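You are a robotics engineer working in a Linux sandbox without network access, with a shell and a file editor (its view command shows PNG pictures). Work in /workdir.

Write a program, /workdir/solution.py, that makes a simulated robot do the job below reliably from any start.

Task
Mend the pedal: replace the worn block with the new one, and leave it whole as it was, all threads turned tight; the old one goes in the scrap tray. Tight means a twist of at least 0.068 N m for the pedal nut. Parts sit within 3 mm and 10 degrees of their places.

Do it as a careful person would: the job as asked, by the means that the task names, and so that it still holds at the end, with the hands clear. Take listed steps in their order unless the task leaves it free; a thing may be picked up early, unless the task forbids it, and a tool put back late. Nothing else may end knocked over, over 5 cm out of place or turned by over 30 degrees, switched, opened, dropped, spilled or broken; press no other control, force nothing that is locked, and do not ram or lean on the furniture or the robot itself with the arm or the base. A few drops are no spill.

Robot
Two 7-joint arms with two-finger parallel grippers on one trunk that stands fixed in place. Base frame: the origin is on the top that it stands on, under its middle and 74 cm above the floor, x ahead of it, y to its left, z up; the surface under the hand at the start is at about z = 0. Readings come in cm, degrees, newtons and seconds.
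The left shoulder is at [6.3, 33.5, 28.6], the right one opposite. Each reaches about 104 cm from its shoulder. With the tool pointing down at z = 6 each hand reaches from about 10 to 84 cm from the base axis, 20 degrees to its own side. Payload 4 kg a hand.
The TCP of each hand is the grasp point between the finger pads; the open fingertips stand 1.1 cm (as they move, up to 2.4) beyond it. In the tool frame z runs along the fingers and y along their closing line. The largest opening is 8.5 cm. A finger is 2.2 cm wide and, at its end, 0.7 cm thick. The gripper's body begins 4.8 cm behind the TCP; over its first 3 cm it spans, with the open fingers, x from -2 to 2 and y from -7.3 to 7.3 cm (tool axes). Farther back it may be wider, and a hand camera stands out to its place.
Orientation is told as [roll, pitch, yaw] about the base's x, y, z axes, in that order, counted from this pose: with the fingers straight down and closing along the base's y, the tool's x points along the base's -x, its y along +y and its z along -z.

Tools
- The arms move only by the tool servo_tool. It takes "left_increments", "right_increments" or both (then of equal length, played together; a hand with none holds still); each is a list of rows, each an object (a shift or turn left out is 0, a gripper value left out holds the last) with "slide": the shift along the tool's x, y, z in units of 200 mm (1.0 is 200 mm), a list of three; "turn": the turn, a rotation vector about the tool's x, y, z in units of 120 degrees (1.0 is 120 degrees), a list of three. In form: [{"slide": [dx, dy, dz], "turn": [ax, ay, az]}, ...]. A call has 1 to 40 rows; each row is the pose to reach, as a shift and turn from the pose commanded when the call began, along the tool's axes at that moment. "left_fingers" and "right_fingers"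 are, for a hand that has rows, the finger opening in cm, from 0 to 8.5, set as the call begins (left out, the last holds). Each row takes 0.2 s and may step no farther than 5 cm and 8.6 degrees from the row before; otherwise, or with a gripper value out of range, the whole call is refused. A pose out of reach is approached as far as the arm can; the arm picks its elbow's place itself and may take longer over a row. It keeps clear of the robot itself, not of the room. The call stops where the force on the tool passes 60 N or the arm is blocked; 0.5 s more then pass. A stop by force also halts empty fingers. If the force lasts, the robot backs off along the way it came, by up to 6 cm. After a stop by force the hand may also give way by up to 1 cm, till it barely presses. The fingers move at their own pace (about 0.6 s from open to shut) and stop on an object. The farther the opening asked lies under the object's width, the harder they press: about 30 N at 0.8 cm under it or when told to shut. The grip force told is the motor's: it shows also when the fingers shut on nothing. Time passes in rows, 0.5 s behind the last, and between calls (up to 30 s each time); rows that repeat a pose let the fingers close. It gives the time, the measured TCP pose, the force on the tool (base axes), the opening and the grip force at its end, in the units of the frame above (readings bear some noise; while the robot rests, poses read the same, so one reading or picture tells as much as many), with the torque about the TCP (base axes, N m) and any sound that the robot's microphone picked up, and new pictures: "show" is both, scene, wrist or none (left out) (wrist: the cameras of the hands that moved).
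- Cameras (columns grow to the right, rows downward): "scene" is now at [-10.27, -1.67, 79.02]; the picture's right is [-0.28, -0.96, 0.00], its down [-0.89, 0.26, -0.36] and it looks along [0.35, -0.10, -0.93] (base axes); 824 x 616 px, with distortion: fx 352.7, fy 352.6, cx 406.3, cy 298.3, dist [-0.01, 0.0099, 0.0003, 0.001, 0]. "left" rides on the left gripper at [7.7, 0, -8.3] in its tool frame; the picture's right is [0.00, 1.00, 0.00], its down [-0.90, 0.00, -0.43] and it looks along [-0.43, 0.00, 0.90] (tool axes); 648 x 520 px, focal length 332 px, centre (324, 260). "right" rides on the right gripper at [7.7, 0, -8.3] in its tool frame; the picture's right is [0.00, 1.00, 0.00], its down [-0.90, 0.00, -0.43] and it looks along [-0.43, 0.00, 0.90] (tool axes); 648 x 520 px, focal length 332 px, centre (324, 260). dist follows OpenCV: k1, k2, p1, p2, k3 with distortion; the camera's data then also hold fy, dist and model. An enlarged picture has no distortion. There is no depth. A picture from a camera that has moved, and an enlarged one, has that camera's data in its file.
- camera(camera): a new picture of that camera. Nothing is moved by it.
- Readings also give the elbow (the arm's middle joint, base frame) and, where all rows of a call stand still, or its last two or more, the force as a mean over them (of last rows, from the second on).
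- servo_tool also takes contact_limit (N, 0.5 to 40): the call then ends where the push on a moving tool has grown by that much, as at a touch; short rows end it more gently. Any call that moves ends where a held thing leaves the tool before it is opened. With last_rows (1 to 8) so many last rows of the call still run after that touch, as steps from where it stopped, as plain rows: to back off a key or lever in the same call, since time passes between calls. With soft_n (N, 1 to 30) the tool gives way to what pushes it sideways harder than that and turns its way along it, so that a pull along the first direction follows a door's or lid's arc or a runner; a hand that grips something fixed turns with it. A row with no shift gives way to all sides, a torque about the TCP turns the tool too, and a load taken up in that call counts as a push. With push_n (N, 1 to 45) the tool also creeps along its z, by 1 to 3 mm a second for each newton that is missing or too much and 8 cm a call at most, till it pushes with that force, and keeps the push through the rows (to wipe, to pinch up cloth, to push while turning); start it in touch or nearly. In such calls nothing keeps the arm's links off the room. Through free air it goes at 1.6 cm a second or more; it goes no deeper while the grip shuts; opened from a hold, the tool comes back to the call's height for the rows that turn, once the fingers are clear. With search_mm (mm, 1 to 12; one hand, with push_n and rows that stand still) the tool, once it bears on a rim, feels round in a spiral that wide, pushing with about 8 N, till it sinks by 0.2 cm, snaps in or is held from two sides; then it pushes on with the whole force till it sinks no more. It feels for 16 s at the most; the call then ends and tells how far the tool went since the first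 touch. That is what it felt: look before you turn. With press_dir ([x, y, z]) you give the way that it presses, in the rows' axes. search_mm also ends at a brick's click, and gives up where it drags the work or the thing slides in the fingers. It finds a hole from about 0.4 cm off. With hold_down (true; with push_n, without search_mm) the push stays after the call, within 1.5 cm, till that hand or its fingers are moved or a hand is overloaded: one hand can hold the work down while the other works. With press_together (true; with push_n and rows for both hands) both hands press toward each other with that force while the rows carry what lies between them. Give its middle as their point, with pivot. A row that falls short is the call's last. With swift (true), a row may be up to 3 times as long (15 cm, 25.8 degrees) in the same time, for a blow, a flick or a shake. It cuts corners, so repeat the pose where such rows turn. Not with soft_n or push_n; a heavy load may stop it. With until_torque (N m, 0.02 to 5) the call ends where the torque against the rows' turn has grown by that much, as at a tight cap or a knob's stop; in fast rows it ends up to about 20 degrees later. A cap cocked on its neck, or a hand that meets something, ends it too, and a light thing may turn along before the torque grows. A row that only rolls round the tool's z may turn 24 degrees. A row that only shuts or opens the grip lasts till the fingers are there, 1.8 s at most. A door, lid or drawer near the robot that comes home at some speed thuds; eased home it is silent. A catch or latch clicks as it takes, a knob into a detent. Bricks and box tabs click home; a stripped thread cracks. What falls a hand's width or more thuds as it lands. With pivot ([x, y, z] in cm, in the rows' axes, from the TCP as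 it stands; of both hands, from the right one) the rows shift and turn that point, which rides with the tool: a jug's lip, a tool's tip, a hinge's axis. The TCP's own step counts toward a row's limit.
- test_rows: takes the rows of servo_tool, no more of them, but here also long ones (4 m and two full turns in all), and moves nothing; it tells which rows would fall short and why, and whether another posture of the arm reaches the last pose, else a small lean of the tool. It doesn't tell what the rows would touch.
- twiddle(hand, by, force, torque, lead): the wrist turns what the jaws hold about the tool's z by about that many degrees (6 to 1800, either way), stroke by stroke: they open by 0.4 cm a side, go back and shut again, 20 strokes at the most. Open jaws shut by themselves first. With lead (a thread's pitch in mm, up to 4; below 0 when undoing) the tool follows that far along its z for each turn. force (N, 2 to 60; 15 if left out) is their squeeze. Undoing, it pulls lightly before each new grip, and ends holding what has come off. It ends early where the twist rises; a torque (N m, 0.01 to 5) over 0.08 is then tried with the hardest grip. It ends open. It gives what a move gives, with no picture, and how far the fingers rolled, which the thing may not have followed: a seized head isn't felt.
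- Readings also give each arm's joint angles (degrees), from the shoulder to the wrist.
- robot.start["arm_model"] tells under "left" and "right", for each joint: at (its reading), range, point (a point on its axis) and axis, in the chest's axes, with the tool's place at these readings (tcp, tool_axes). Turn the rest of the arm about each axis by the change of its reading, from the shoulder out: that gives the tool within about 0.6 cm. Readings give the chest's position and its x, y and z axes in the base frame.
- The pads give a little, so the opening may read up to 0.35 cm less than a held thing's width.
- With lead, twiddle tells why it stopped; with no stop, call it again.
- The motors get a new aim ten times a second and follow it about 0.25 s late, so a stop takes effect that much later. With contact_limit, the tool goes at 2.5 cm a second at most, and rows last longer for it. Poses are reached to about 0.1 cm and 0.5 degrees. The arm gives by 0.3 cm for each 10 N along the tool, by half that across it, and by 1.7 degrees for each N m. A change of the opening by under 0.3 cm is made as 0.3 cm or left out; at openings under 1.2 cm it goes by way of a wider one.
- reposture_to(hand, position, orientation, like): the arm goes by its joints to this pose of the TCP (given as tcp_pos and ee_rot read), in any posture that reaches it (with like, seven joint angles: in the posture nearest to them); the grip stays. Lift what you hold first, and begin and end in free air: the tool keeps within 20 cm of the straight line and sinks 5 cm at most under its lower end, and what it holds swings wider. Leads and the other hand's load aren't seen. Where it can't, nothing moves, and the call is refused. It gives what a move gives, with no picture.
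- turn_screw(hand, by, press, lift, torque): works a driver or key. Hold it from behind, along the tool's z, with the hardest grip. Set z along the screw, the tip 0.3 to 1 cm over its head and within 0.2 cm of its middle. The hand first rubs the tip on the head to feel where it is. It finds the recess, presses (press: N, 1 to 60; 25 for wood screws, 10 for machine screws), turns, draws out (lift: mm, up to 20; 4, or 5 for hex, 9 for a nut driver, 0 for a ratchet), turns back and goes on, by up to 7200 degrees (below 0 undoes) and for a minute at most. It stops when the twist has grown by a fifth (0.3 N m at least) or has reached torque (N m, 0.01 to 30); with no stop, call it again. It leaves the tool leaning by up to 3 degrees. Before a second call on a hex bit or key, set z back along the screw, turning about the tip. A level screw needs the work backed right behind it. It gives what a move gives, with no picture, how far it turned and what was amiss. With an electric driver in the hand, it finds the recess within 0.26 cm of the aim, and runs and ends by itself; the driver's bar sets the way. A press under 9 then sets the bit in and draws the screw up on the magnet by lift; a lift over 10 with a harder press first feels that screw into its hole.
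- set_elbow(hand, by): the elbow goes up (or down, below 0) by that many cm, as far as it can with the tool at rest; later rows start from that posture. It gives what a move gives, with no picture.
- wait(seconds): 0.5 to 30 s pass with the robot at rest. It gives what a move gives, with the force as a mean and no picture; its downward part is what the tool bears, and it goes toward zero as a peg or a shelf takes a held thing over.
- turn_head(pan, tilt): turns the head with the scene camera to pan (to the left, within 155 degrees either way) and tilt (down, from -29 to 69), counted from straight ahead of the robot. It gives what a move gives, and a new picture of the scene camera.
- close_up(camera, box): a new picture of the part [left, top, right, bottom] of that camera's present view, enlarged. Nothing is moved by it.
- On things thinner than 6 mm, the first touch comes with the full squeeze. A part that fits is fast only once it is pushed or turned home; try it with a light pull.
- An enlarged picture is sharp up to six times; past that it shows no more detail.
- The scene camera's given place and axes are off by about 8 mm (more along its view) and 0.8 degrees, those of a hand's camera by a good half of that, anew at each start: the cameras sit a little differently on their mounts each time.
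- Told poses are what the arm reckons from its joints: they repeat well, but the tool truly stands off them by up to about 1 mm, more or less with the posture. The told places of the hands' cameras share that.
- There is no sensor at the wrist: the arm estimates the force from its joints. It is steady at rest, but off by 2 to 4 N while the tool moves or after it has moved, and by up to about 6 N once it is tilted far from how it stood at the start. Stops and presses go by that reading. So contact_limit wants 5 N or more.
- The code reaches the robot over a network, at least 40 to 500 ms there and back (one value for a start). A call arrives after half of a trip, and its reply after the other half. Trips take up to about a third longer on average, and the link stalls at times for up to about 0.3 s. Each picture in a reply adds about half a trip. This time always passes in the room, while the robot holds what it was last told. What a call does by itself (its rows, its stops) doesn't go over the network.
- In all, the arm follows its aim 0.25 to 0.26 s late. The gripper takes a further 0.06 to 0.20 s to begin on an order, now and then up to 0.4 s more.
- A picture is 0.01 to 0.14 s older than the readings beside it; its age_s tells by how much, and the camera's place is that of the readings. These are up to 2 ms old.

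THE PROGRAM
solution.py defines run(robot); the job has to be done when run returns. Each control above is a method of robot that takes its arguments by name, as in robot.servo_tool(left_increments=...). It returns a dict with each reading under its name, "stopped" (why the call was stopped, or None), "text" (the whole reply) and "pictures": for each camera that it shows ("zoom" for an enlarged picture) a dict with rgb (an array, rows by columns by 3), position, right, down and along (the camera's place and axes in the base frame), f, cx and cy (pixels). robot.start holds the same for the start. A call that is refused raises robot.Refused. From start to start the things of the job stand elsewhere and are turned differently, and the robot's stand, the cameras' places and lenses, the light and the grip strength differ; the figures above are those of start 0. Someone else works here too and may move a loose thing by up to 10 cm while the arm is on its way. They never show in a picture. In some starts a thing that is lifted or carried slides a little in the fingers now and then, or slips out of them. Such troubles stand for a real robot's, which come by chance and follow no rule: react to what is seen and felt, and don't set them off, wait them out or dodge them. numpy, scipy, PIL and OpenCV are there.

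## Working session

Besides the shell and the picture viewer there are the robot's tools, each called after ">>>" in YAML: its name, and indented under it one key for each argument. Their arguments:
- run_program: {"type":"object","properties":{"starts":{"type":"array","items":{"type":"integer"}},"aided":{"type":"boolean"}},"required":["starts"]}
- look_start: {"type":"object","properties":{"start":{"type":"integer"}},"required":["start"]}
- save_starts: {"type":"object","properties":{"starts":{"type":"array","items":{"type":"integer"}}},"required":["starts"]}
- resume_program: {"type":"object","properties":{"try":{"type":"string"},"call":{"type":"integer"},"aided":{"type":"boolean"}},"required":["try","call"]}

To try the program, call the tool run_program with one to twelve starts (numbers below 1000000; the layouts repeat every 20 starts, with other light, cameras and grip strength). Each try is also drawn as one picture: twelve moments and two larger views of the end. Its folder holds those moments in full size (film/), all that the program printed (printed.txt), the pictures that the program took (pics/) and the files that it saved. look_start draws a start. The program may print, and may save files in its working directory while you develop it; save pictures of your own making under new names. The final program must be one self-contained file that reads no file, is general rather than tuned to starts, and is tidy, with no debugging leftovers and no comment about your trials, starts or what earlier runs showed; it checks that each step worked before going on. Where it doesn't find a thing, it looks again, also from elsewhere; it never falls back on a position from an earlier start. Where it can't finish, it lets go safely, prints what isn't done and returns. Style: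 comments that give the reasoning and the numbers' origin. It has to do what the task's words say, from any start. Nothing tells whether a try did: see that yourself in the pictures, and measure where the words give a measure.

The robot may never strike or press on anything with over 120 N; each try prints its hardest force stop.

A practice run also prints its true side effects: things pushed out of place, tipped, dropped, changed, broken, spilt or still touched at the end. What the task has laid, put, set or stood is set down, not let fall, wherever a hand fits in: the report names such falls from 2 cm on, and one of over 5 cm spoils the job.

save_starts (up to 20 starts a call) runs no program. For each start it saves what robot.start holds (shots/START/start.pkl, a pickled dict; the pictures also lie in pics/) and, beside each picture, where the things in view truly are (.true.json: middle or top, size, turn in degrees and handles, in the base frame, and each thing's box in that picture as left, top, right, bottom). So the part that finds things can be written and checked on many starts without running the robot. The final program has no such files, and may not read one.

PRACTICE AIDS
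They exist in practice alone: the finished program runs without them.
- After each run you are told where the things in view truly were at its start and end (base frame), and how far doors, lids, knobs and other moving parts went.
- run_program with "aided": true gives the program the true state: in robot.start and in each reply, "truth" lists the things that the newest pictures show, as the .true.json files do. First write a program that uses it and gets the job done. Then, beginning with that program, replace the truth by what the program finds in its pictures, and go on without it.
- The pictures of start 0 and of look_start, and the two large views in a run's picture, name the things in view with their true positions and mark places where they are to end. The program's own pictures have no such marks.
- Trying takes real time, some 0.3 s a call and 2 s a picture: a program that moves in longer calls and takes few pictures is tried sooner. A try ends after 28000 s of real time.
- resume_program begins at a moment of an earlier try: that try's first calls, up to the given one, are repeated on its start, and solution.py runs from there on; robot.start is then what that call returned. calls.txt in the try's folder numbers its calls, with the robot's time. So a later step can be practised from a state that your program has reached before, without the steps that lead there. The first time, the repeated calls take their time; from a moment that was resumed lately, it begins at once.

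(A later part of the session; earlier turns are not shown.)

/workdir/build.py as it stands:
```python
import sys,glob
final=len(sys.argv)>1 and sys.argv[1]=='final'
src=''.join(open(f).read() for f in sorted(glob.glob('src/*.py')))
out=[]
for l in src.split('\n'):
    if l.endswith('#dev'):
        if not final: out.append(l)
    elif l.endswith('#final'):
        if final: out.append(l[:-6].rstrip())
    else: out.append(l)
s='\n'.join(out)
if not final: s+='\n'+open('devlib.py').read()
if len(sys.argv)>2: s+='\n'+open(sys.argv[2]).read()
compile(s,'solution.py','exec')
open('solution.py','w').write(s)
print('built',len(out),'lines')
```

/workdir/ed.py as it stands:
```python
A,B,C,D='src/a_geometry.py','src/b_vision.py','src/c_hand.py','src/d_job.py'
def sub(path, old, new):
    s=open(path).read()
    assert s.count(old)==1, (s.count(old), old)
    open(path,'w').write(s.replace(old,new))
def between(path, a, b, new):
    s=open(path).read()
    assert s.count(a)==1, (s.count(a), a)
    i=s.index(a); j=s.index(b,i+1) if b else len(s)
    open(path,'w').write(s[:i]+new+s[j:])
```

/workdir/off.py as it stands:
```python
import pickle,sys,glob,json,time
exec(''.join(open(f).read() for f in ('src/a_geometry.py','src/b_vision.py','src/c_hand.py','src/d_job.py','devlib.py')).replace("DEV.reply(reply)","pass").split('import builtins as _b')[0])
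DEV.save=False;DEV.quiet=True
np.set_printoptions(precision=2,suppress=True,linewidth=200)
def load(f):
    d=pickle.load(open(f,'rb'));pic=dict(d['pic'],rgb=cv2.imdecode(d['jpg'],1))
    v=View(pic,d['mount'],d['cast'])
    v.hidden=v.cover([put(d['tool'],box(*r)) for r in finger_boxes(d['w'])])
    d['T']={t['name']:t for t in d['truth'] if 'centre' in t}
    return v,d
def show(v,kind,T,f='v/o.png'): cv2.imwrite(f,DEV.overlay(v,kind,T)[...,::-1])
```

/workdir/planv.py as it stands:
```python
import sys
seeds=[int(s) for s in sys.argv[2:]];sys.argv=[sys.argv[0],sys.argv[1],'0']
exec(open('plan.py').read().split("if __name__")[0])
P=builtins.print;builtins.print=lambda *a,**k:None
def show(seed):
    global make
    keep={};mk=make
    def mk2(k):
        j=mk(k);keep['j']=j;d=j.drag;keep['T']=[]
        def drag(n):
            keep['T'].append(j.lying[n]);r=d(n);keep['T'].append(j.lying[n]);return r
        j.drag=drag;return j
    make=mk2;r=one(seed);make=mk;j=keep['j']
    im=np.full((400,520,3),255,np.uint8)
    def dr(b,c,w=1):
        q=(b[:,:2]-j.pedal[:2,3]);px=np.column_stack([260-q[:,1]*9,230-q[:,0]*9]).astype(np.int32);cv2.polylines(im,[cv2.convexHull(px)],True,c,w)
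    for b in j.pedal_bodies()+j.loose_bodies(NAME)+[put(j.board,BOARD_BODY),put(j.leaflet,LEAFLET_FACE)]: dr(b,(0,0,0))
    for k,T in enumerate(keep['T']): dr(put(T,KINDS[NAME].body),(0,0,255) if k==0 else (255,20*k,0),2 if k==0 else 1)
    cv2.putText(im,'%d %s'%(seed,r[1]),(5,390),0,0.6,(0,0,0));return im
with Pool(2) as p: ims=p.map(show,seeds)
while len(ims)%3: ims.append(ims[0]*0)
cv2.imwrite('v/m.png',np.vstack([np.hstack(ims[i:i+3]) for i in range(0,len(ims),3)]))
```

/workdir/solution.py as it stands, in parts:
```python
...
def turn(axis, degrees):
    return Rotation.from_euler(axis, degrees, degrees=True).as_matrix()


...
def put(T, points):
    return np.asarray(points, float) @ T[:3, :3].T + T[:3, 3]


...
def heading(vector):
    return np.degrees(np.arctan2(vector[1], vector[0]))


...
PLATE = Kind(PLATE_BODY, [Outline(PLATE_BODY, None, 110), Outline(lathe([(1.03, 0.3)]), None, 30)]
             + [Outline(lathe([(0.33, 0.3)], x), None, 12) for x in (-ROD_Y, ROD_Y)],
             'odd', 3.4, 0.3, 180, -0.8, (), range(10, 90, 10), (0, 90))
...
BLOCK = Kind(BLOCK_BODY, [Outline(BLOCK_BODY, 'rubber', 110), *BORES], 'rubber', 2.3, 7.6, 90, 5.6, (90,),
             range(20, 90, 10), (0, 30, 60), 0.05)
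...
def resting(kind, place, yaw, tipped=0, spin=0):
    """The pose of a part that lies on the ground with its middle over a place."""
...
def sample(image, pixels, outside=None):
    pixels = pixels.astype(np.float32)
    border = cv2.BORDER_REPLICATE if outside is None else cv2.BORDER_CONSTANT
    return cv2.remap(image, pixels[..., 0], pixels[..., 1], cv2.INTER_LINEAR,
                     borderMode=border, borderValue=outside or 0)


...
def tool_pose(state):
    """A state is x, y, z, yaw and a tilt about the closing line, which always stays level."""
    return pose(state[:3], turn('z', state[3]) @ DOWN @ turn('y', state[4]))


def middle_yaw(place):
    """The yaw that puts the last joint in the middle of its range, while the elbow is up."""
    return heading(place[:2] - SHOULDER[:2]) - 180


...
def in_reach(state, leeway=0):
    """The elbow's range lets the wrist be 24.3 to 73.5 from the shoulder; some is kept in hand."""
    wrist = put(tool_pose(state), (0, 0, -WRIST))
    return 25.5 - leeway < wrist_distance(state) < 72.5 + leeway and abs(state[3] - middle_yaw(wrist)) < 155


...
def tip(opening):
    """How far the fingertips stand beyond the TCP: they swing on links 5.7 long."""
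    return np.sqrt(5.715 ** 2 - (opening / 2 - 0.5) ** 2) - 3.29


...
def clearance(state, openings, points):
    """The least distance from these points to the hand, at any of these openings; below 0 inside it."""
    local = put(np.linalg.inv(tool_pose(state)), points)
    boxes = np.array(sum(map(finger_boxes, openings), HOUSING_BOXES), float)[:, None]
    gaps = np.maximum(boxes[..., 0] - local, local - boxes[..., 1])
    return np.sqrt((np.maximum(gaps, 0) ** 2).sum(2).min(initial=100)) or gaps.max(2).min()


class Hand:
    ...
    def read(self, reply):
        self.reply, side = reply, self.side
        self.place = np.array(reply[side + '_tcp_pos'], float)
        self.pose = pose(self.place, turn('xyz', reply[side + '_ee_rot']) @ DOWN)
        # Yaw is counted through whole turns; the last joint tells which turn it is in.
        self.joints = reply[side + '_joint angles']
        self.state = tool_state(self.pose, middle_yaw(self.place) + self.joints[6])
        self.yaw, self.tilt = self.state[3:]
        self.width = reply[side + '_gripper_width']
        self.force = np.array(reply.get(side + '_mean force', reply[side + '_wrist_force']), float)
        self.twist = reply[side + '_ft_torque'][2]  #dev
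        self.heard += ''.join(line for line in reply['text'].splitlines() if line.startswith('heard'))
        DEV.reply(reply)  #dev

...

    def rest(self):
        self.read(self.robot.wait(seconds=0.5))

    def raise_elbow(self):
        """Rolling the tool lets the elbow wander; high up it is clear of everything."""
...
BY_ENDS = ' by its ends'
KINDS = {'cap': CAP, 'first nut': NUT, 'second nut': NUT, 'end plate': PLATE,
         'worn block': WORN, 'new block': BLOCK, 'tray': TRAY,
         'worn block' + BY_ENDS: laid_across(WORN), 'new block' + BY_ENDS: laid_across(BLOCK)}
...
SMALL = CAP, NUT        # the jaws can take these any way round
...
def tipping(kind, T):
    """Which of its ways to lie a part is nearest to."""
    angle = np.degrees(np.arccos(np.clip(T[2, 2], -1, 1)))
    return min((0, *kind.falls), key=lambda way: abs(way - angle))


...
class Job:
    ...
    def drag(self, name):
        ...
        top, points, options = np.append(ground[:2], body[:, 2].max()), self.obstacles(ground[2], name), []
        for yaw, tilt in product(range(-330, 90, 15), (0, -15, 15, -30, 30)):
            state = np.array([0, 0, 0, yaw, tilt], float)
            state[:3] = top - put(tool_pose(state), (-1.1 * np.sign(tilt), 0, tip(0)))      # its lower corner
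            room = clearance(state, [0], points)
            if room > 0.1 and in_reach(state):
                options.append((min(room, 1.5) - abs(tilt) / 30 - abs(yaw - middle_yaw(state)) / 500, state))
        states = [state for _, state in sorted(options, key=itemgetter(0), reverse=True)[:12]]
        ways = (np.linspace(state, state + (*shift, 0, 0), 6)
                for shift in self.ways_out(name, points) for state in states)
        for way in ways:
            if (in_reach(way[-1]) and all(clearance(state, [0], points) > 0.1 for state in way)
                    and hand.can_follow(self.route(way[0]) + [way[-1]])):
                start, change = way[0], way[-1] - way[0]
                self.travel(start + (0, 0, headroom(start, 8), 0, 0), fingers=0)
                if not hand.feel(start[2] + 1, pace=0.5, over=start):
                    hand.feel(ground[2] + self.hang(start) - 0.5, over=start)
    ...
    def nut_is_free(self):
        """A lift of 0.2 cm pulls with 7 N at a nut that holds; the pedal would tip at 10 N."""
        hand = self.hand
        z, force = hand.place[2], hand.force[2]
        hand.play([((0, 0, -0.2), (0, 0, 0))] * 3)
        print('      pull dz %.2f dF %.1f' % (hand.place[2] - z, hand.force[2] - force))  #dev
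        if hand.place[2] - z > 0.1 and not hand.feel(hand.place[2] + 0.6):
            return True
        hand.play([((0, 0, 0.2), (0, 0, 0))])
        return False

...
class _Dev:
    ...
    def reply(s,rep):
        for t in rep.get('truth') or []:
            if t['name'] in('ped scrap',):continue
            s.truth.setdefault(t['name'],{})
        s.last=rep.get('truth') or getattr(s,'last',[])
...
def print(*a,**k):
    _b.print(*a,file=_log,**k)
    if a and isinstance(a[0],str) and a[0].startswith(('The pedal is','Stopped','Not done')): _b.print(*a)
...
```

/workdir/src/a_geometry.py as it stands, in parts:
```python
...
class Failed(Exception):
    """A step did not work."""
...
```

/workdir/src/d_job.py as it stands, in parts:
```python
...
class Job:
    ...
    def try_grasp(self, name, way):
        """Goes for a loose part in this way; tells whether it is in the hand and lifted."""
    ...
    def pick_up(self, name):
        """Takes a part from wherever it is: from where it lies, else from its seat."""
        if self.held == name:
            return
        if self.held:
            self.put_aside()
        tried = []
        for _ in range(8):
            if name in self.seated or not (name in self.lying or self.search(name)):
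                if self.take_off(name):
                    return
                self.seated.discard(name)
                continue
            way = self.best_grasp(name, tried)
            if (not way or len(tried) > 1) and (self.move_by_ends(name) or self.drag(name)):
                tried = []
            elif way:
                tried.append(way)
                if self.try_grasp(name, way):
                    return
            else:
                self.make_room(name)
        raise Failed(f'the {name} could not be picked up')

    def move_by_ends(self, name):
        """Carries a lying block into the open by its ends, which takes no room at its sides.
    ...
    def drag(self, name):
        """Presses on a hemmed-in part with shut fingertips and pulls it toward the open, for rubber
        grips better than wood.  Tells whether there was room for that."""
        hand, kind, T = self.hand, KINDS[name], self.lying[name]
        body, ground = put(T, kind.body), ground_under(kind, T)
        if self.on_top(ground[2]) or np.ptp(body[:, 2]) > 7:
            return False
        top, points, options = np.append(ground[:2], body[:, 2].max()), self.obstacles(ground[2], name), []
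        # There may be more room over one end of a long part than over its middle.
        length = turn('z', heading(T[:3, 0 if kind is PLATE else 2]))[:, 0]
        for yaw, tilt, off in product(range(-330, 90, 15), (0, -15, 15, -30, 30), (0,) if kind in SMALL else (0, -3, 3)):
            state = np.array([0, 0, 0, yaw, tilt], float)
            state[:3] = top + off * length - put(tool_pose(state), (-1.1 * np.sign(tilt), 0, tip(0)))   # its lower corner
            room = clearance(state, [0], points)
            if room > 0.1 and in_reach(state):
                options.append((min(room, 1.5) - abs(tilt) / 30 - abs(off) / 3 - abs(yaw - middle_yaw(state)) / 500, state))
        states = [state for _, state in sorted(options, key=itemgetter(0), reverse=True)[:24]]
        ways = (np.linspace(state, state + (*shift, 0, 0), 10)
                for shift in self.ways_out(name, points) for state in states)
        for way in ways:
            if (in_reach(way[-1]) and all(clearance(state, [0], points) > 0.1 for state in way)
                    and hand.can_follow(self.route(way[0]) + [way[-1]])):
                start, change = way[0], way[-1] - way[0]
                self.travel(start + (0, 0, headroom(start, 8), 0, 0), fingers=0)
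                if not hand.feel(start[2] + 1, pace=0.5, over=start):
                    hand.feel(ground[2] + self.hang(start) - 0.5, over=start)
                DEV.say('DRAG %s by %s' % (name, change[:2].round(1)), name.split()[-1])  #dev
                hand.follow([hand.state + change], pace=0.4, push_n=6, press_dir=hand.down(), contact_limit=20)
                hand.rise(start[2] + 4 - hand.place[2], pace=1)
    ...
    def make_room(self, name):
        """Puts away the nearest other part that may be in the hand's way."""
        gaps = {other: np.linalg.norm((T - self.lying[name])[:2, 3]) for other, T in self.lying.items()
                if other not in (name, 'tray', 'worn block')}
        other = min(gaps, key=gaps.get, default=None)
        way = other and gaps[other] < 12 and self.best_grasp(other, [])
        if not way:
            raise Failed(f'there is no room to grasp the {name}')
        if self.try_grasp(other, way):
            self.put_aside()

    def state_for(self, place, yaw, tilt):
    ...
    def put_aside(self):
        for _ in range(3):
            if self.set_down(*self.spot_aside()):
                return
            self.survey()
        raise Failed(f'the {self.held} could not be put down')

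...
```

View /workdir/v/m.png

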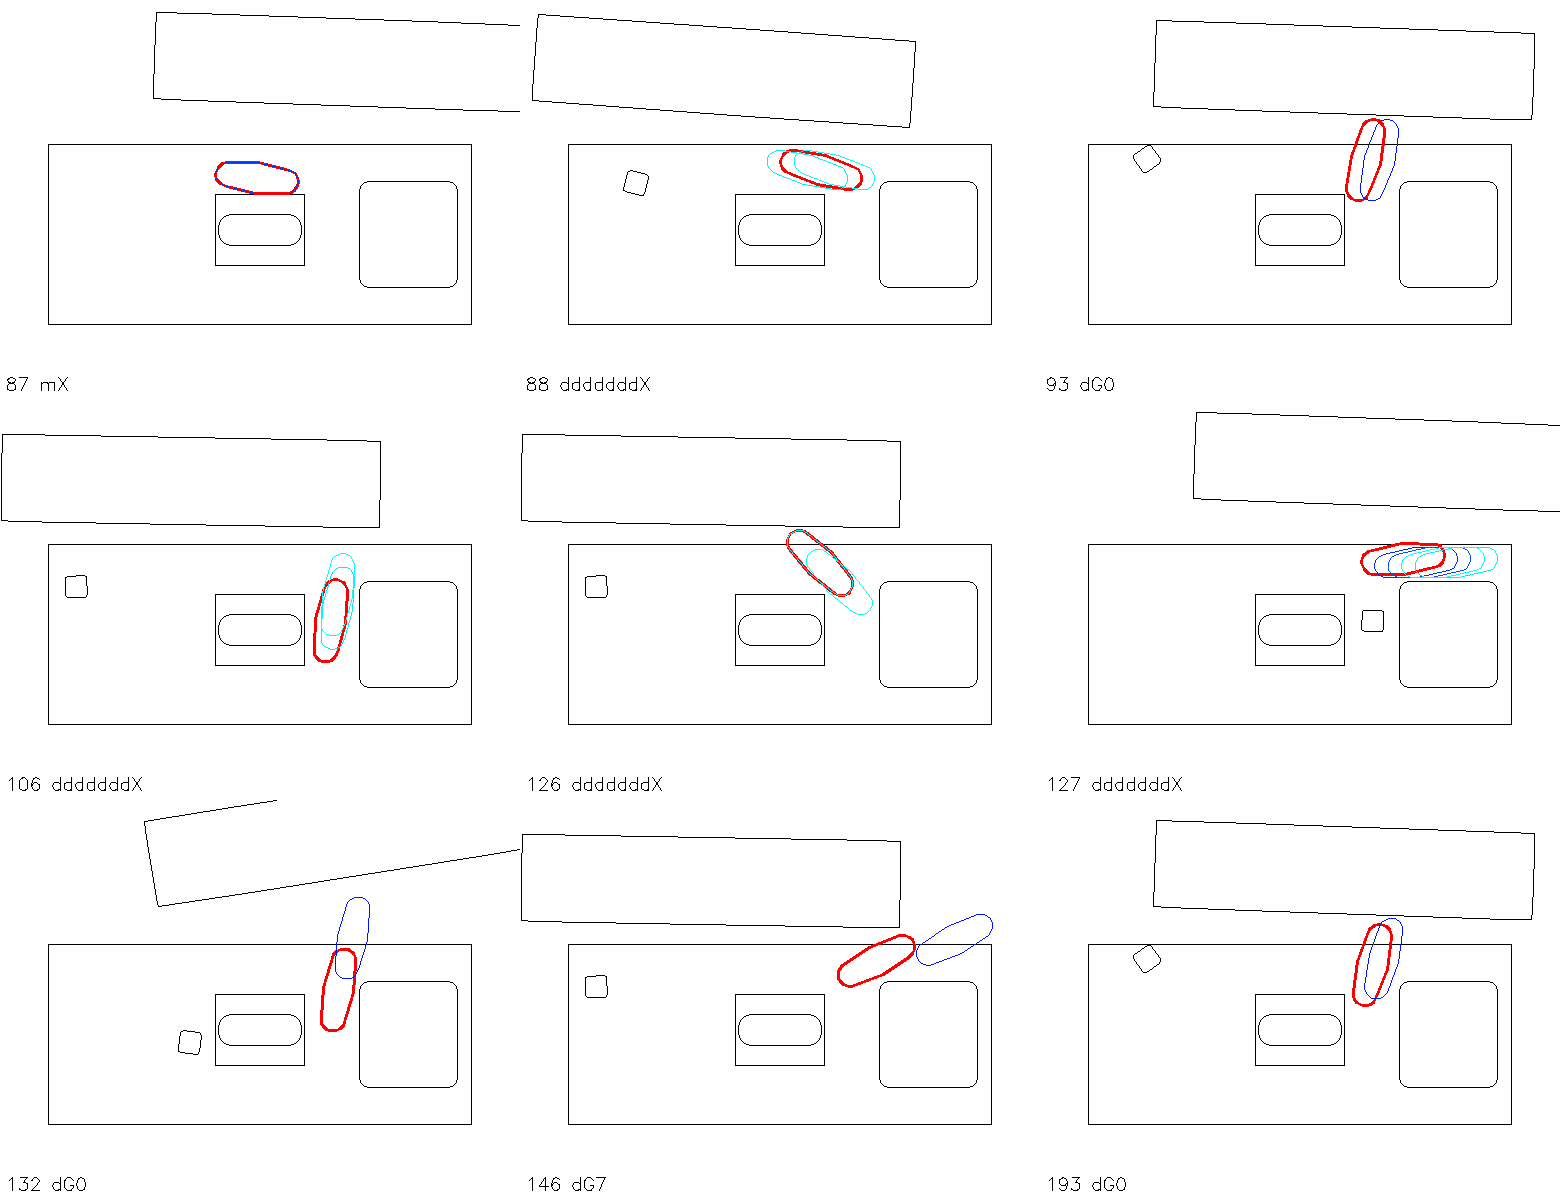

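```bash
cd /workdir; time python3 plan.py 'end plate' 200; time python3 plan.py 'new block' 120; mv src src_new; cp -r src_v9 src;  python3 plan.py 'new block' 120; rm -r src; mv src_new src
```

```text
[('G0', 114), ('dG0', 72), ('dddddddX', 8), ('ddddG0', 1), ('mX', 1), ('mdG0', 1), ('dG7', 1), ('dddG0', 1), ('G-7', 1)] max time 11.4
87 mX [5.8 0.3 0. ] -97 [23.5 18. ] 8.4 3.2
88 dddddddX [ 6.7 -4.6  0. ] 74 [33.5  3. ] 5.4 9.7
106 dddddddX [ 1.  -7.9  0. ] 170 [18.5 -2. ] 10.5 10.2
126 dddddddX [ 7.4 -4.5  0. ] 45 [18.5 -2. ] 4.1 7.2
127 dddddddX [  7.9 -11.5   0. ] 96 [23.5 18. ] 5.9 9.7
149 dddddddX [11.7 -0.8 -0.9] 80 [28.5  8. ] 4.6 11.4
159 dddddddX [2.  8.7 0. ] 34 [28.5  8. ] 9.2 7.7
161 dddddddX [13.5 11.2 -0.9] 86 [23.5 13. ] 3.8 9.4
165 dddddddX [12.5  5.5 -0.9] -82 [28.5  8. ] 2.1 9.9
[('G-22', 84), ('E', 14), ('G0', 12), ('dG-22', 3), ('G7', 2), ('G15', 2), ('G-7', 1), ('G-30', 1), ('dG0', 1)] max time 14.4
[('G-22', 84), ('E', 14), ('G0', 12), ('dG-22', 3), ('G7', 2), ('G15', 2), ('G-7', 1), ('G-30', 1), ('dE', 1)] max time 11.5
real	1m46.804s
user	3m30.305s
sys	0m0.560s

real	3m1.426s
user	5m53.901s
sys	0m0.340s
```

```bash
cd /workdir; python3 planv.py 'end plate' 159 106 87; cat drop.py
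```

```text
def run(robot):
    job = Job(robot); hand = job.hand
    job.spot_pedal(); job.park_left_hand(); job.calibrate()
    rng = np.random.default_rng(int(abs(robot.start['right_tcp_pos'][0]) * 100) + SEED)
    def regain(name):
        if not job.held: job.pick_up(name)
        if job.see_held(): return True
        job.put_aside(); return False
    try:
        for name in STRIP: job.persist(job.strip, name)
        job.survey()
        for trial, name in enumerate(TRIALS):
            job.persist(regain, name)
            DEV.say('REGAINED %s %s' % (name, DEV.held_truth()))
            # somewhere between the pedal and the place where it would be put
            place, yaw = job.spot_in_tray() if name == 'worn block' else job.spot_aside()
            seat = job.on_pedal(job.seats[name][0], PEDAL_TOP + 1.5)
            share = rng.choice([0, 0.15, 0.4, 0.7, 1.0])
            state = np.array([*(seat[:2] + share * (place - seat)[:2] + rng.normal(0, 0.7, 2)), seat[2], job.work_yaw() + share * (yaw - job.work_yaw()), 0])
            state[2] += job.hang(state) - (rng.uniform(0, 10) if share == 1 else 0)
            job.travel(state)
            way = (place - seat) * (1, 1, 0); way *= rng.choice([0, 3, 3]) / np.linalg.norm(way) * (share < 1)
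            job.hold_nothing()
            hand.play(hand.rows_for([state + (*(way * k), 0, 0) for k in (0.5, 1, 2, 2)]), KINDS[name].width + 0.5)
            hand.rest(); hand.rest()
            DEV.got(robot.camera(camera='scene'))
            print('INJECT %d %s share %.2f from %s ->' % (trial, name, share, state.round(1)), DEV.tr(name.split()[-1]), '| pedal', job.pedal[:2, 3].round(1))
        job.persist(regain, name)
        DEV.say('REGAINED %s %s' % (name, DEV.held_truth()))
        job.put_aside(); job.overview()
        print('The pedal is fine')
    except (Failed, robot.Refused) as failure:
        DEV.trouble(); print('Stopped', failure); DEV.fail()
```

View /workdir/v/m.png

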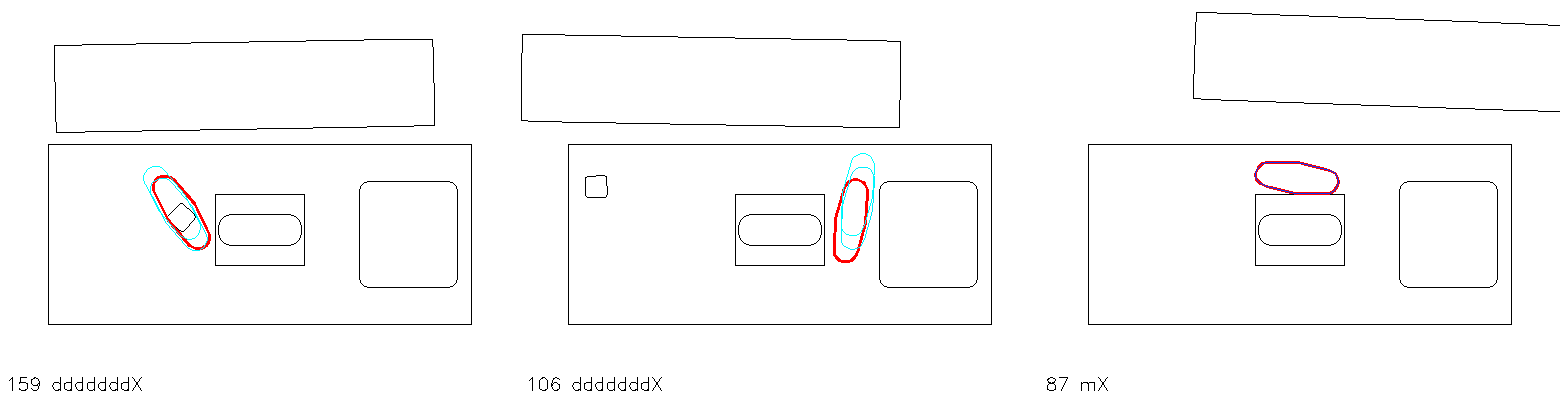

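```bash
cd /workdir; python3 - <<'E'
from ed import *
sub(D,"""        for _ in range(8):
            if name in self.seated or not""","""        for attempt in range(9):
            if name in self.seated or not""")
sub(D,"""            if (not way or len(tried) > 1) and (self.move_by_ends(name) or self.drag(name)):
                tried = []
            elif way:
                tried.append(way)
                if self.try_grasp(name, way):
                    return
            else:
                self.make_room(name)
""","""            if (not way or len(tried) > 1) and (
                    self.move_by_ends(name) or attempt == 3 and self.make_room(name) or self.drag(name)):
                tried = []
            elif way:
                tried.append(way)
                if self.try_grasp(name, way):
                    return
            elif not self.make_room(name):
                break
""")
sub(D,'''"""Puts away the nearest other part that may be in the hand's way."""''','''"""Puts away the nearest other part that may be in the hand's way; tells whether there was one."""''')
sub(D,"""        if not way:
            raise Failed(f'there is no room to grasp the {name}')
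        if self.try_grasp(other, way):
            self.put_aside()
""","""        if way and self.try_grasp(other, way):
            self.put_aside()
        return bool(way)
""")
E
for d in runs/056_*; do echo == $d; grep -E 'INJECT|TROUBLE' $d/log.txt | cut -c1-170; done
```

```text
== runs/056_start1
INJECT 0 end plate share 0.70 from [ 27.6  25.3  18.7 -47.9   0. ] -> end plate [29.4, 28.1, 1.1] y-29 t0 | pedal [23.6 12.9]
INJECT 1 end plate share 0.15 from [  23.8   15.    18.7 -103.3    0. ] -> end plate [23.8, 15.3, 14.3] y-104 t0 | pedal [23.6 12.9]
INJECT 2 end plate share 0.40 from [ 25.1  19.5  18.7 -89.9   0. ] -> end plate [33.6, 18.4, 0.9] y-140 t12 | pedal [23.6 12.9]
INJECT 3 end plate share 0.70 from [ 28.1  26.2  18.8 -89.9   0. ] -> end plate [28.0, 26.2, 1.1] y-91 t0 | pedal [23.6 12.9]
INJECT 4 end plate share 1.00 from [  26.3   31.5   14.7 -180.     0. ] -> end plate [26.0, 31.7, 1.1] y180 t0 | pedal [23.6 12.9]
== runs/056_start13
INJECT 0 end plate share 0.70 from [ 25.3  16.1  18.7 -68.8   0. ] -> end plate [24.9, 16.6, 2.5] y-69 t20 | pedal [28.6  8. ]
INJECT 1 end plate share 0.15 from [ 27.5  10.1  18.7 -84.9   0. ] -> end plate [20.1, 9.5, 1.1] y-97 t0 | pedal [28.6  8. ]
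INJECT 2 end plate share 0.70 from [ 25.   14.   18.7 -68.8   0. ] -> end plate [24.5, 13.3, 2.6] y-98 t90 | pedal [28.6  8. ]
   TROUBLE pick_up <- regain <- persist <run_path>.Failed: the end plate could not be picked up
   TROUBLE pick_up <- regain <- persist <run_path>.Failed: the end plate could not be picked up
   TROUBLE pick_up <- regain <- persist <run_path>.Failed: the end plate could not be picked up
   TROUBLE pick_up <- regain <- persist <- run <run_path>.Failed: the end plate could not be picked up
== runs/056_start14
INJECT 0 end plate share 0.15 from [ 25.1   8.3  18.7 -94.5   0. ] -> end plate [38.0, 6.1, 0.2] y-116 t180 | pedal [23.6 12.8]
   TROUBLE pick_up <- regain <- persist <run_path>.Failed: the end plate could not be picked up
INJECT 1 end plate share 1.00 from [  30.2  -15.7   10.4 -120.     0. ] -> end plate [30.3, -15.3, 0.2] y-112 t180 | pedal [23.6 12.8]
INJECT 2 end plate share 1.00 from [  29.3  -15.9   12.3 -120.     0. ] -> end plate [29.3, -15.8, 0.2] y-120 t180 | pedal [23.6 12.8]
INJECT 3 end plate share 0.00 from [ 24.3  12.6  18.7 -90.1   0. ] -> end plate [32.1, 13.6, 1.1] y-61 t180 | pedal [23.6 12.8]
INJECT 4 end plate share 0.00 from [ 23.7  12.6  18.7 -90.1   0. ] -> end plate [23.8, 11.5, 14.3] y-90 t180 | pedal [23.6 12.8]
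== runs/056_start19
INJECT 0 end plate share 0.40 from [  26.    15.4   18.6 -101.9    0. ] -> end plate [26.1, 16.1, 2.9] y-103 t17 | pedal [28.4  8. ]
INJECT 1 end plate share 0.70 from [ 25.7  19.5  18.7 -90.    0. ] -> end plate [25.5, 20.1, 1.1] y-90 t0 | pedal [28.4  8. ]
INJECT 2 end plate share 0.70 from [ 25.5  19.2  18.7 -90.    0. ] -> end plate [25.6, 20.4, 1.1] y-91 t0 | pedal [28.4  8. ]
   TROUBLE play <- <genexpr> <- follow <- move <- travel <- run <run_path>.Dropped: a part slipped out of the fingers
== runs/056_start5
INJECT 0 end plate share 0.40 from [ 25.   11.9  18.7 -78.    0. ] -> end plate [25.0, 11.9, 3.9] y-83 t0 | pedal [28.4  8.1]
   TROUBLE pick_up <- regain <- persist <run_path>.Failed: the end plate could not be picked up
   TROUBLE pick_up <- regain <- persist <run_path>.Failed: the end plate could not be picked up
   TROUBLE pick_up <- regain <- persist <run_path>.Failed: the end plate could not be picked up
   TROUBLE pick_up <- regain <- persist <- run <run_path>.Failed: the end plate could not be picked up
== runs/056_start7
INJECT 0 end plate share 0.70 from [  27.8   -2.2   18.7 -110.9    0. ] -> end plate [27.9, -2.1, 3.9] y-112 t0 | pedal [23.6 18. ]
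INJECT 1 end plate share 1.00 from [  28.   -11.9   18.  -120.     0. ] -> end plate [28.0, -11.7, 0.2] y-121 t0 | pedal [23.6 18. ]
INJECT 2 end plate share 1.00 from [  28.   -10.4    9.8 -120.     0. ] -> end plate [28.0, -10.4, 0.2] y-121 t0 | pedal [23.6 18. ]
INJECT 3 end plate share 1.00 from [  28.7  -12.1   15.6 -120.     0. ] -> end plate [28.8, -12.0, 0.2] y-120 t0 | pedal [23.6 18. ]
   TROUBLE play <- <genexpr> <- follow <- move <- travel <- run <run_path>.Dropped: a part slipped out of the fingers
```

```bash
cd /workdir; for s in 13 5; do f=runs/056_start$s/log.txt; n=$(grep -n 'INJECT' $f | tail -1 | cut -d: -f1); sed -n "$n,\$p" $f | grep -v -E 'doubt' | awk '/fit#/{ if ($4>0.6) print; next} /truth/{ if ($0!=l) print; l=$0; next} {print}' | sed -E 's/ F \[.*el \[[^]]*\]//' | cut -c1-150 | head -44; echo =====; done
```

```text
INJECT 2 end plate share 0.70 from [ 25.   14.   18.7 -68.8   0. ] -> end plate [24.5, 13.3, 2.6] y-98 t90 | pedal [28.6  8. ]
      truth end plate [24.5, 13.3, 2.6] y-98 t90
      fit#100 PLATE q 0.72 seen 0.15 at [ 16.67 -13.09   0.9 ] yaw 84.0 tilt 0.3
      fit#101 PLATE q 0.91 seen 0.66 at [ 18.29 -11.14   2.28] yaw -89.1 tilt 102.8
      fit#133 PLATE q 0.62 seen 0.32 at [24.95 12.95  1.78] yaw 83.8 tilt 31.4
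      fit#189 PLATE q 0.61 seen 0.38 at [29.66  7.84  1.8 ] yaw 90.5 tilt 34.6
      fit#226 PEDAL q 0.92 seen 0.82 at [28.63  7.99  0.9 ] yaw 0.7 tilt 0.0
      pedal truth pedal body [28.6, 8.0, 7.5] y-90 t0
[ 623.9] closed on end plate: p [28.6   8.09 15.02] yaw -89.0 tilt 0.0 w 2.29  
      fit#227 PEDAL q 0.91 seen 0.83 at [28.63  8.    0.9 ] yaw 0.7 tilt 0.0
[ 630.7] closed on end plate: p [28.58  8.03 14.98] yaw -89.1 tilt 0.0 w 2.29  
      truth end plate [24.5, 13.3, 2.6] y-98 t90
      fit#238 PLATE q 0.69 seen 0.16 at [ 16.62 -11.17   0.9 ] yaw 97.1 tilt 0.3
      fit#239 PLATE q 0.89 seen 0.65 at [ 18.27 -11.25   2.3 ] yaw -88.9 tilt 102.9
      fit#259 PLATE q 0.70 seen 0.29 at [29.67  7.53  4.84] yaw -80.9 tilt 57.1
      fit#261 PLATE q 0.61 seen 0.34 at [30.02  7.44  4.97] yaw 90.8 tilt 41.9
      fit#263 PLATE q 0.61 seen 0.28 at [29.66  7.92  4.9 ] yaw 81.9 tilt 59.8
      fit#271 PLATE q 0.67 seen 0.32 at [25.01 13.18  1.62] yaw 85.6 tilt 32.3
      fit#275 PLATE q 0.62 seen 1.00 at [18.2  26.86  2.32] yaw -89.6 tilt 111.3
      fit#313 PLATE q 0.62 seen 0.24 at [28.63  6.12  5.86] yaw -78.0 tilt 32.6
      fit#368 PEDAL q 0.91 seen 0.82 at [28.65  7.98  0.9 ] yaw 0.7 tilt 0.0
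      pedal truth pedal body [28.6, 8.0, 7.5] y-90 t0
[ 758.5] closed on end plate: p [28.6   7.95 14.95] yaw -89.0 tilt 0.4 w 2.29  
      fit#369 PEDAL q 0.92 seen 0.82 at [28.62  8.    0.9 ] yaw 0.7 tilt 0.0
[ 765.5] closed on end plate: p [28.6   7.86 14.97] yaw -89.5 tilt 0.2 w 2.29  
      truth end plate [24.5, 13.3, 2.6] y-98 t90
      fit#405 PLATE q 0.67 seen 0.29 at [29.67  7.58  4.86] yaw -79.9 tilt 57.6
      fit#413 PLATE q 0.67 seen 0.31 at [25.01 13.06  1.71] yaw 85.0 tilt 30.8
      fit#473 PLATE q 0.63 seen 0.36 at [30.02  7.68  4.6 ] yaw 91.0 tilt 37.4
      fit#487 PLATE q 0.75 seen 0.12 at [25.14 27.48  2.44] yaw -39.4 tilt 20.5
      fit#512 PEDAL q 0.91 seen 0.83 at [28.62  8.03  0.9 ] yaw 0.7 tilt 0.0
      pedal truth pedal body [28.6, 8.0, 7.5] y-90 t0
[ 892.9] closed on end plate: p [28.59  7.99 15.02] yaw -89.4 tilt -0.1 w 2.29  
      fit#513 PEDAL q 0.92 seen 0.83 at [28.64  7.99  0.9 ] yaw 0.7 tilt 0.0
[ 899.7] closed on end plate: p [28.61  7.93 14.97] yaw -89.3 tilt 0.0 w 2.29  
      truth end plate [24.5, 13.3, 2.6] y-98 t90
      fit#551 PLATE q 0.62 seen 0.27 at [29.87  7.53  7.67] yaw -82.1 tilt 57.7
      fit#557 PLATE q 0.68 seen 0.32 at [24.97 13.11  1.68] yaw 85.3 tilt 31.0
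      fit#648 PEDAL q 0.91 seen 0.82 at [28.64  7.98  0.9 ] yaw 0.7 tilt 0.0
      pedal truth pedal body [28.6, 8.0, 7.5] y-90 t0
[1023.2] closed on end plate: p [28.62  7.92 14.95] yaw -89.6 tilt 0.1 w 2.29  
      fit#649 PEDAL q 0.91 seen 0.83 at [28.64  8.    0.9 ] yaw 0.7 tilt 0.0
[1030.0] closed on end plate: p [28.61  7.99 14.93] yaw -89.2 tilt -0.3 w 2.29  
      truth end plate [24.5, 13.3, 2.6] y-98 t90
=====
INJECT 0 end plate share 0.40 from [ 25.   11.9  18.7 -78.    0. ] -> end plate [25.0, 11.9, 3.9] y-83 t0 | pedal [28.4  8.1]
      fit#52 PLATE q 0.86 seen 0.76 at [24.95 11.92  3.77] yaw -82.9 tilt 3.7
      truth end plate [25.0, 11.9, 3.9] y-83 t0
      fit#61 PLATE q 0.76 seen 0.15 at [ 16.09 -11.72  -0.  ] yaw 97.1 tilt 0.6
      fit#62 PLATE q 0.98 seen 0.66 at [ 17.79 -10.1    1.39] yaw -89.6 tilt 103.0
      fit#69 PLATE q 0.86 seen 0.13 at [16.29 26.01  0.9 ] yaw 83.4 tilt 0.0
[ 408.0] DRAG end plate by [-3.   5.2]: p [24.75 12.03  6.29] yaw -195.3 tilt 30.0 w 0.00  end plate [25.0, 11.9, 3.9] y-83 t0
      truth end plate [24.6, 12.5, 3.5] y-94 t46
[ 413.8] DRAGGED: p [21.69 17.24 11.07] yaw -195.4 tilt 29.9 w 0.00  end plate [24.6, 12.5, 3.5] y-94 t46
      fit#95 PLATE q 0.90 seen 0.11 at [16.32 27.59  0.9 ] yaw 83.2 tilt 0.1
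      fit#133 PLATE q 0.90 seen 0.12 at [16.3  27.87  0.9 ] yaw 83.3 tilt 0.2
      fit#134 PLATE q 0.90 seen 0.11 at [16.5  27.62  1.72] yaw 80.9 tilt 10.1
      fit#136 PLATE q 0.66 seen 1.00 at [37.28 26.61  2.07] yaw -89.9 tilt 75.0
      fit#188 PLATE q 0.94 seen 0.88 at [24.77 12.46  2.89] yaw 86.3 tilt 43.6
[ 544.6] DRAG end plate by [-1.3  7.4]: p [24.7  12.52  6.37] yaw -194.8 tilt 0.2 w 0.00  end plate [24.4, 12.7, 3.8] y-86 t0
      truth end plate [24.5, 12.7, 3.3] y-96 t44
[ 551.4] DRAGGED: p [23.4  19.9  11.81] yaw -194.8 tilt 0.1 w 0.00  end plate [24.5, 12.7, 3.3] y-96 t44
      fit#238 PLATE q 0.66 seen 0.36 at [29.53  7.92  1.77] yaw 89.1 tilt 38.7
      fit#250 PLATE q 0.62 seen 1.00 at [18.22 26.68  2.33] yaw -90.3 tilt 111.0
      fit#268 PLATE q 0.90 seen 0.11 at [16.65 26.42  2.47] yaw 78.0 tilt 19.8
      fit#341 PEDAL q 0.85 seen 0.83 at [28.42  8.07  0.9 ] yaw -0.0 tilt 0.0
      pedal truth pedal body [28.4, 8.1, 7.5] y-90 t0
[ 677.1] closed on end plate: p [28.43  8.05 14.97] yaw -90.2 tilt 0.1 w 2.29  
      fit#342 PEDAL q 0.86 seen 0.82 at [28.42  8.07  0.9 ] yaw -0.0 tilt 0.0
[ 684.0] closed on end plate: p [28.43  8.06 15.03] yaw -90.3 tilt 0.1 w 2.29  
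      truth end plate [24.5, 12.7, 3.3] y-96 t44
      fit#357 PLATE q 0.90 seen 0.13 at [16.3  26.63  0.9 ] yaw 83.0 tilt 0.6
      fit#358 PLATE q 0.76 seen 0.18 at [17.08 27.73  1.99] yaw 93.9 tilt 35.5
      fit#399 PLATE q 0.76 seen 0.15 at [16.28 27.65  0.9 ] yaw 83.3 tilt 0.3
      fit#400 PLATE q 0.87 seen 0.34 at [18.11 26.92  1.9 ] yaw 89.9 tilt 74.0
      fit#416 PLATE q 0.64 seen 0.64 at [29.44  3.23  2.28] yaw -171.9 tilt 80.1
      fit#475 PEDAL q 0.86 seen 0.82 at [28.45  8.07  0.9 ] yaw -0.1 tilt 0.0
      pedal truth pedal body [28.4, 8.1, 7.5] y-90 t0
[ 805.2] closed on end plate: p [28.45  8.04 14.96] yaw -89.7 tilt 0.1 w 2.29  
      fit#476 PEDAL q 0.86 seen 0.82 at [28.43  8.05  0.9 ] yaw -0.1 tilt 0.0
[ 812.0] closed on end plate: p [28.44  8.04 15.03] yaw -90.2 tilt 0.1 w 2.29  
      truth end plate [24.5, 12.7, 3.3] y-96 t44
      fit#493 PLATE q 0.71 seen 0.13 at [16.29 28.59  0.9 ] yaw 83.2 tilt 0.1
      fit#494 PLATE q 0.78 seen 0.16 at [17.   26.65  2.18] yaw -93.8 tilt 65.9
      fit#518 PLATE q 0.62 seen 1.00 at [18.26 26.72  2.31] yaw -90.1 tilt 111.2
      fit#535 PLATE q 0.72 seen 0.15 at [16.28 29.88  0.9 ] yaw 96.8 tilt 0.2
      fit#538 PLATE q 0.66 seen 1.00 at [37.29 26.63  2.07] yaw -90.0 tilt 75.0
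      fit#607 PEDAL q 0.86 seen 0.82 at [28.42  8.04  0.9 ] yaw -0.1 tilt 0.0
      pedal truth pedal body [28.4, 8.1, 7.5] y-90 t0
=====
```

```bash
cd /workdir; python3 build.py final; awk 'length>120{print FILENAME":"FNR": "length": "$0}' solution.py; python3 - <<'E'
import ast,re,collections
s=open('solution.py').read();t=ast.parse(s)
names=collections.Counter(n.id for n in ast.walk(t) if isinstance(n,ast.Name) and isinstance(n.ctx,ast.Load))
attrs=collections.Counter(n.attr for n in ast.walk(t) if isinstance(n,ast.Attribute) and isinstance(n.ctx,ast.Load))
for n in t.body:
    if isinstance(n,(ast.Import,ast.ImportFrom)):
        for a in n.names:
            if not names[(a.asname or a.name)]: print('unused import',a.name)
    if isinstance(n,ast.Assign):
        for x in ast.walk(n):
            if isinstance(x,ast.Name) and isinstance(x.ctx,ast.Store) and not names[x.id]: print('unused',x.id)
for n in ast.walk(t):
    if isinstance(n,ast.FunctionDef):
        if not names[n.name] and not attrs[n.name]: print('unused def',n.name)
        loads={x.id for x in ast.walk(n) if isinstance(x,ast.Name) and isinstance(x.ctx,ast.Load)}
        for x in ast.walk(n):
            if isinstance(x,ast.Name) and isinstance(x.ctx,ast.Store) and x.id not in loads and x.id!='_': print('unused local',n.name,x.id)
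        for a in n.args.args:
            if a.arg not in loads: print('unused arg',n.name,a.arg)
    if isinstance(n,ast.Attribute) and isinstance(n.ctx,ast.Store) and not attrs[n.attr]: print('unused attr',n.attr)
E
grep -n -i -E 'DEV|print\(' solution.py
```

```text
built 1769 lines
solution.py:275: 121:             return (sample(self.colours[colour], inner) - 0.5 * sample(self.colours[colour], outer)) * (0.3 + 0.7 * step)
solution.py:1340: 121:         for yaw, tilt, off in product(range(-330, 90, 15), (0, -15, 15, -30, 30), (0,) if kind in SMALL else (0, -3, 3)):
solution.py:1342: 122:             state[:3] = top + off * length - put(tool_pose(state), (-1.1 * np.sign(tilt), 0, tip(0)))   # its lower corner
solution.py:1345: 124:                 options.append((min(room, 1.5) - abs(tilt) / 30 - abs(off) / 3 - abs(yaw - middle_yaw(state)) / 500, state))
solution.py:1466: 125:         lies = resting(BLOCK, place, yaw + 90, 90) if name.endswith(BY_ENDS) else resting(kind, place, yaw, tipping(kind, T))
unused def run
unused def __init__
unused def __init__
unused def __init__
unused local nut_is_free force
1762:        print('The pedal is mended.')
1764:        print(f'Stopped: {failure}.')
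1765:        print('Not done:', *[f'{step.__name__} the {name},' for step, name in job.to_do], 'the last check.')
```

```bash
cd /workdir; python3 - <<'E'
from ed import *
sub(B,"""            return (sample(self.colours[colour], inner) - 0.5 * sample(self.colours[colour], outer)) * (0.3 + 0.7 * step)
""","""            grey = sample(self.colours[colour], inner) - 0.5 * sample(self.colours[colour], outer)
            return grey * (0.3 + 0.7 * step)
""")
between(D,"        # There may be more room over one end","        ways = (np.linspace(state","""        # There may be more room over one end of a long part than over its middle.
        long_way = turn('z', heading(T[:3, 0 if kind is PLATE else 2]))[:, 0]
        offsets = (0,) if kind in SMALL else (0, -3, 3)
        for yaw, tilt, offset in product(range(-330, 90, 15), (0, -15, 15, -30, 30), offsets):
            state = np.array([0, 0, 0, yaw, tilt], float)
            corner = put(tool_pose(state), (-1.1 * np.sign(tilt), 0, tip(0)))       # the fingers' lower one
            state[:3] = top + offset * long_way - corner
            room = clearance(state, [0], points)
            if room > 0.1 and in_reach(state):
                awkward = abs(tilt) / 30 + abs(offset) / 3 + abs(yaw - middle_yaw(state)) / 500
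                options.append((min(room, 1.5) - awkward, state))
        states = [state for _, state in sorted(options, key=itemgetter(0), reverse=True)[:24]]
""")
sub(D,"""        lies = resting(BLOCK, place, yaw + 90, 90) if name.endswith(BY_ENDS) else resting(kind, place, yaw, tipping(kind, T))
        name = name.removesuffix(BY_ENDS)
        self.lying[name] = lies
""","""        if name.endswith(BY_ENDS):
            name = name.removesuffix(BY_ENDS)
            self.lying[name] = resting(KINDS[name], place, yaw + 90, 90)
        else:
            self.lying[name] = resting(kind, place, yaw, tipping(kind, T))
""")
sub(D,"""        z, force = hand.place[2], hand.force[2]
""","""        z = hand.place[2]
""")
sub(D,"""        print('      pull dz %.2f dF %.1f' % (hand.place[2] - z, hand.force[2] - force))  #dev
""","")
sub(C,"""        self.force = np.array(reply.get(side + '_mean force', reply[side + '_wrist_force']), float)
""","""        self.force = np.array(reply.get(side + '_mean force', reply[side + '_wrist_force']), float)  #dev
""")
sub(C,"""    def rest(self):
        self.read(self.robot.wait(seconds=0.5))

""","""    def rest(self): self.read(self.robot.wait(seconds=0.5))  #dev
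""")
E
python3 build.py final; grep -n -E '\.rest\(|\.force' solution.py; awk 'length>120{print FILENAME":"FNR": "length": "$0}' solution.py; python3 build.py dev
```

```text
built 1771 lines
built 1818 lines
```

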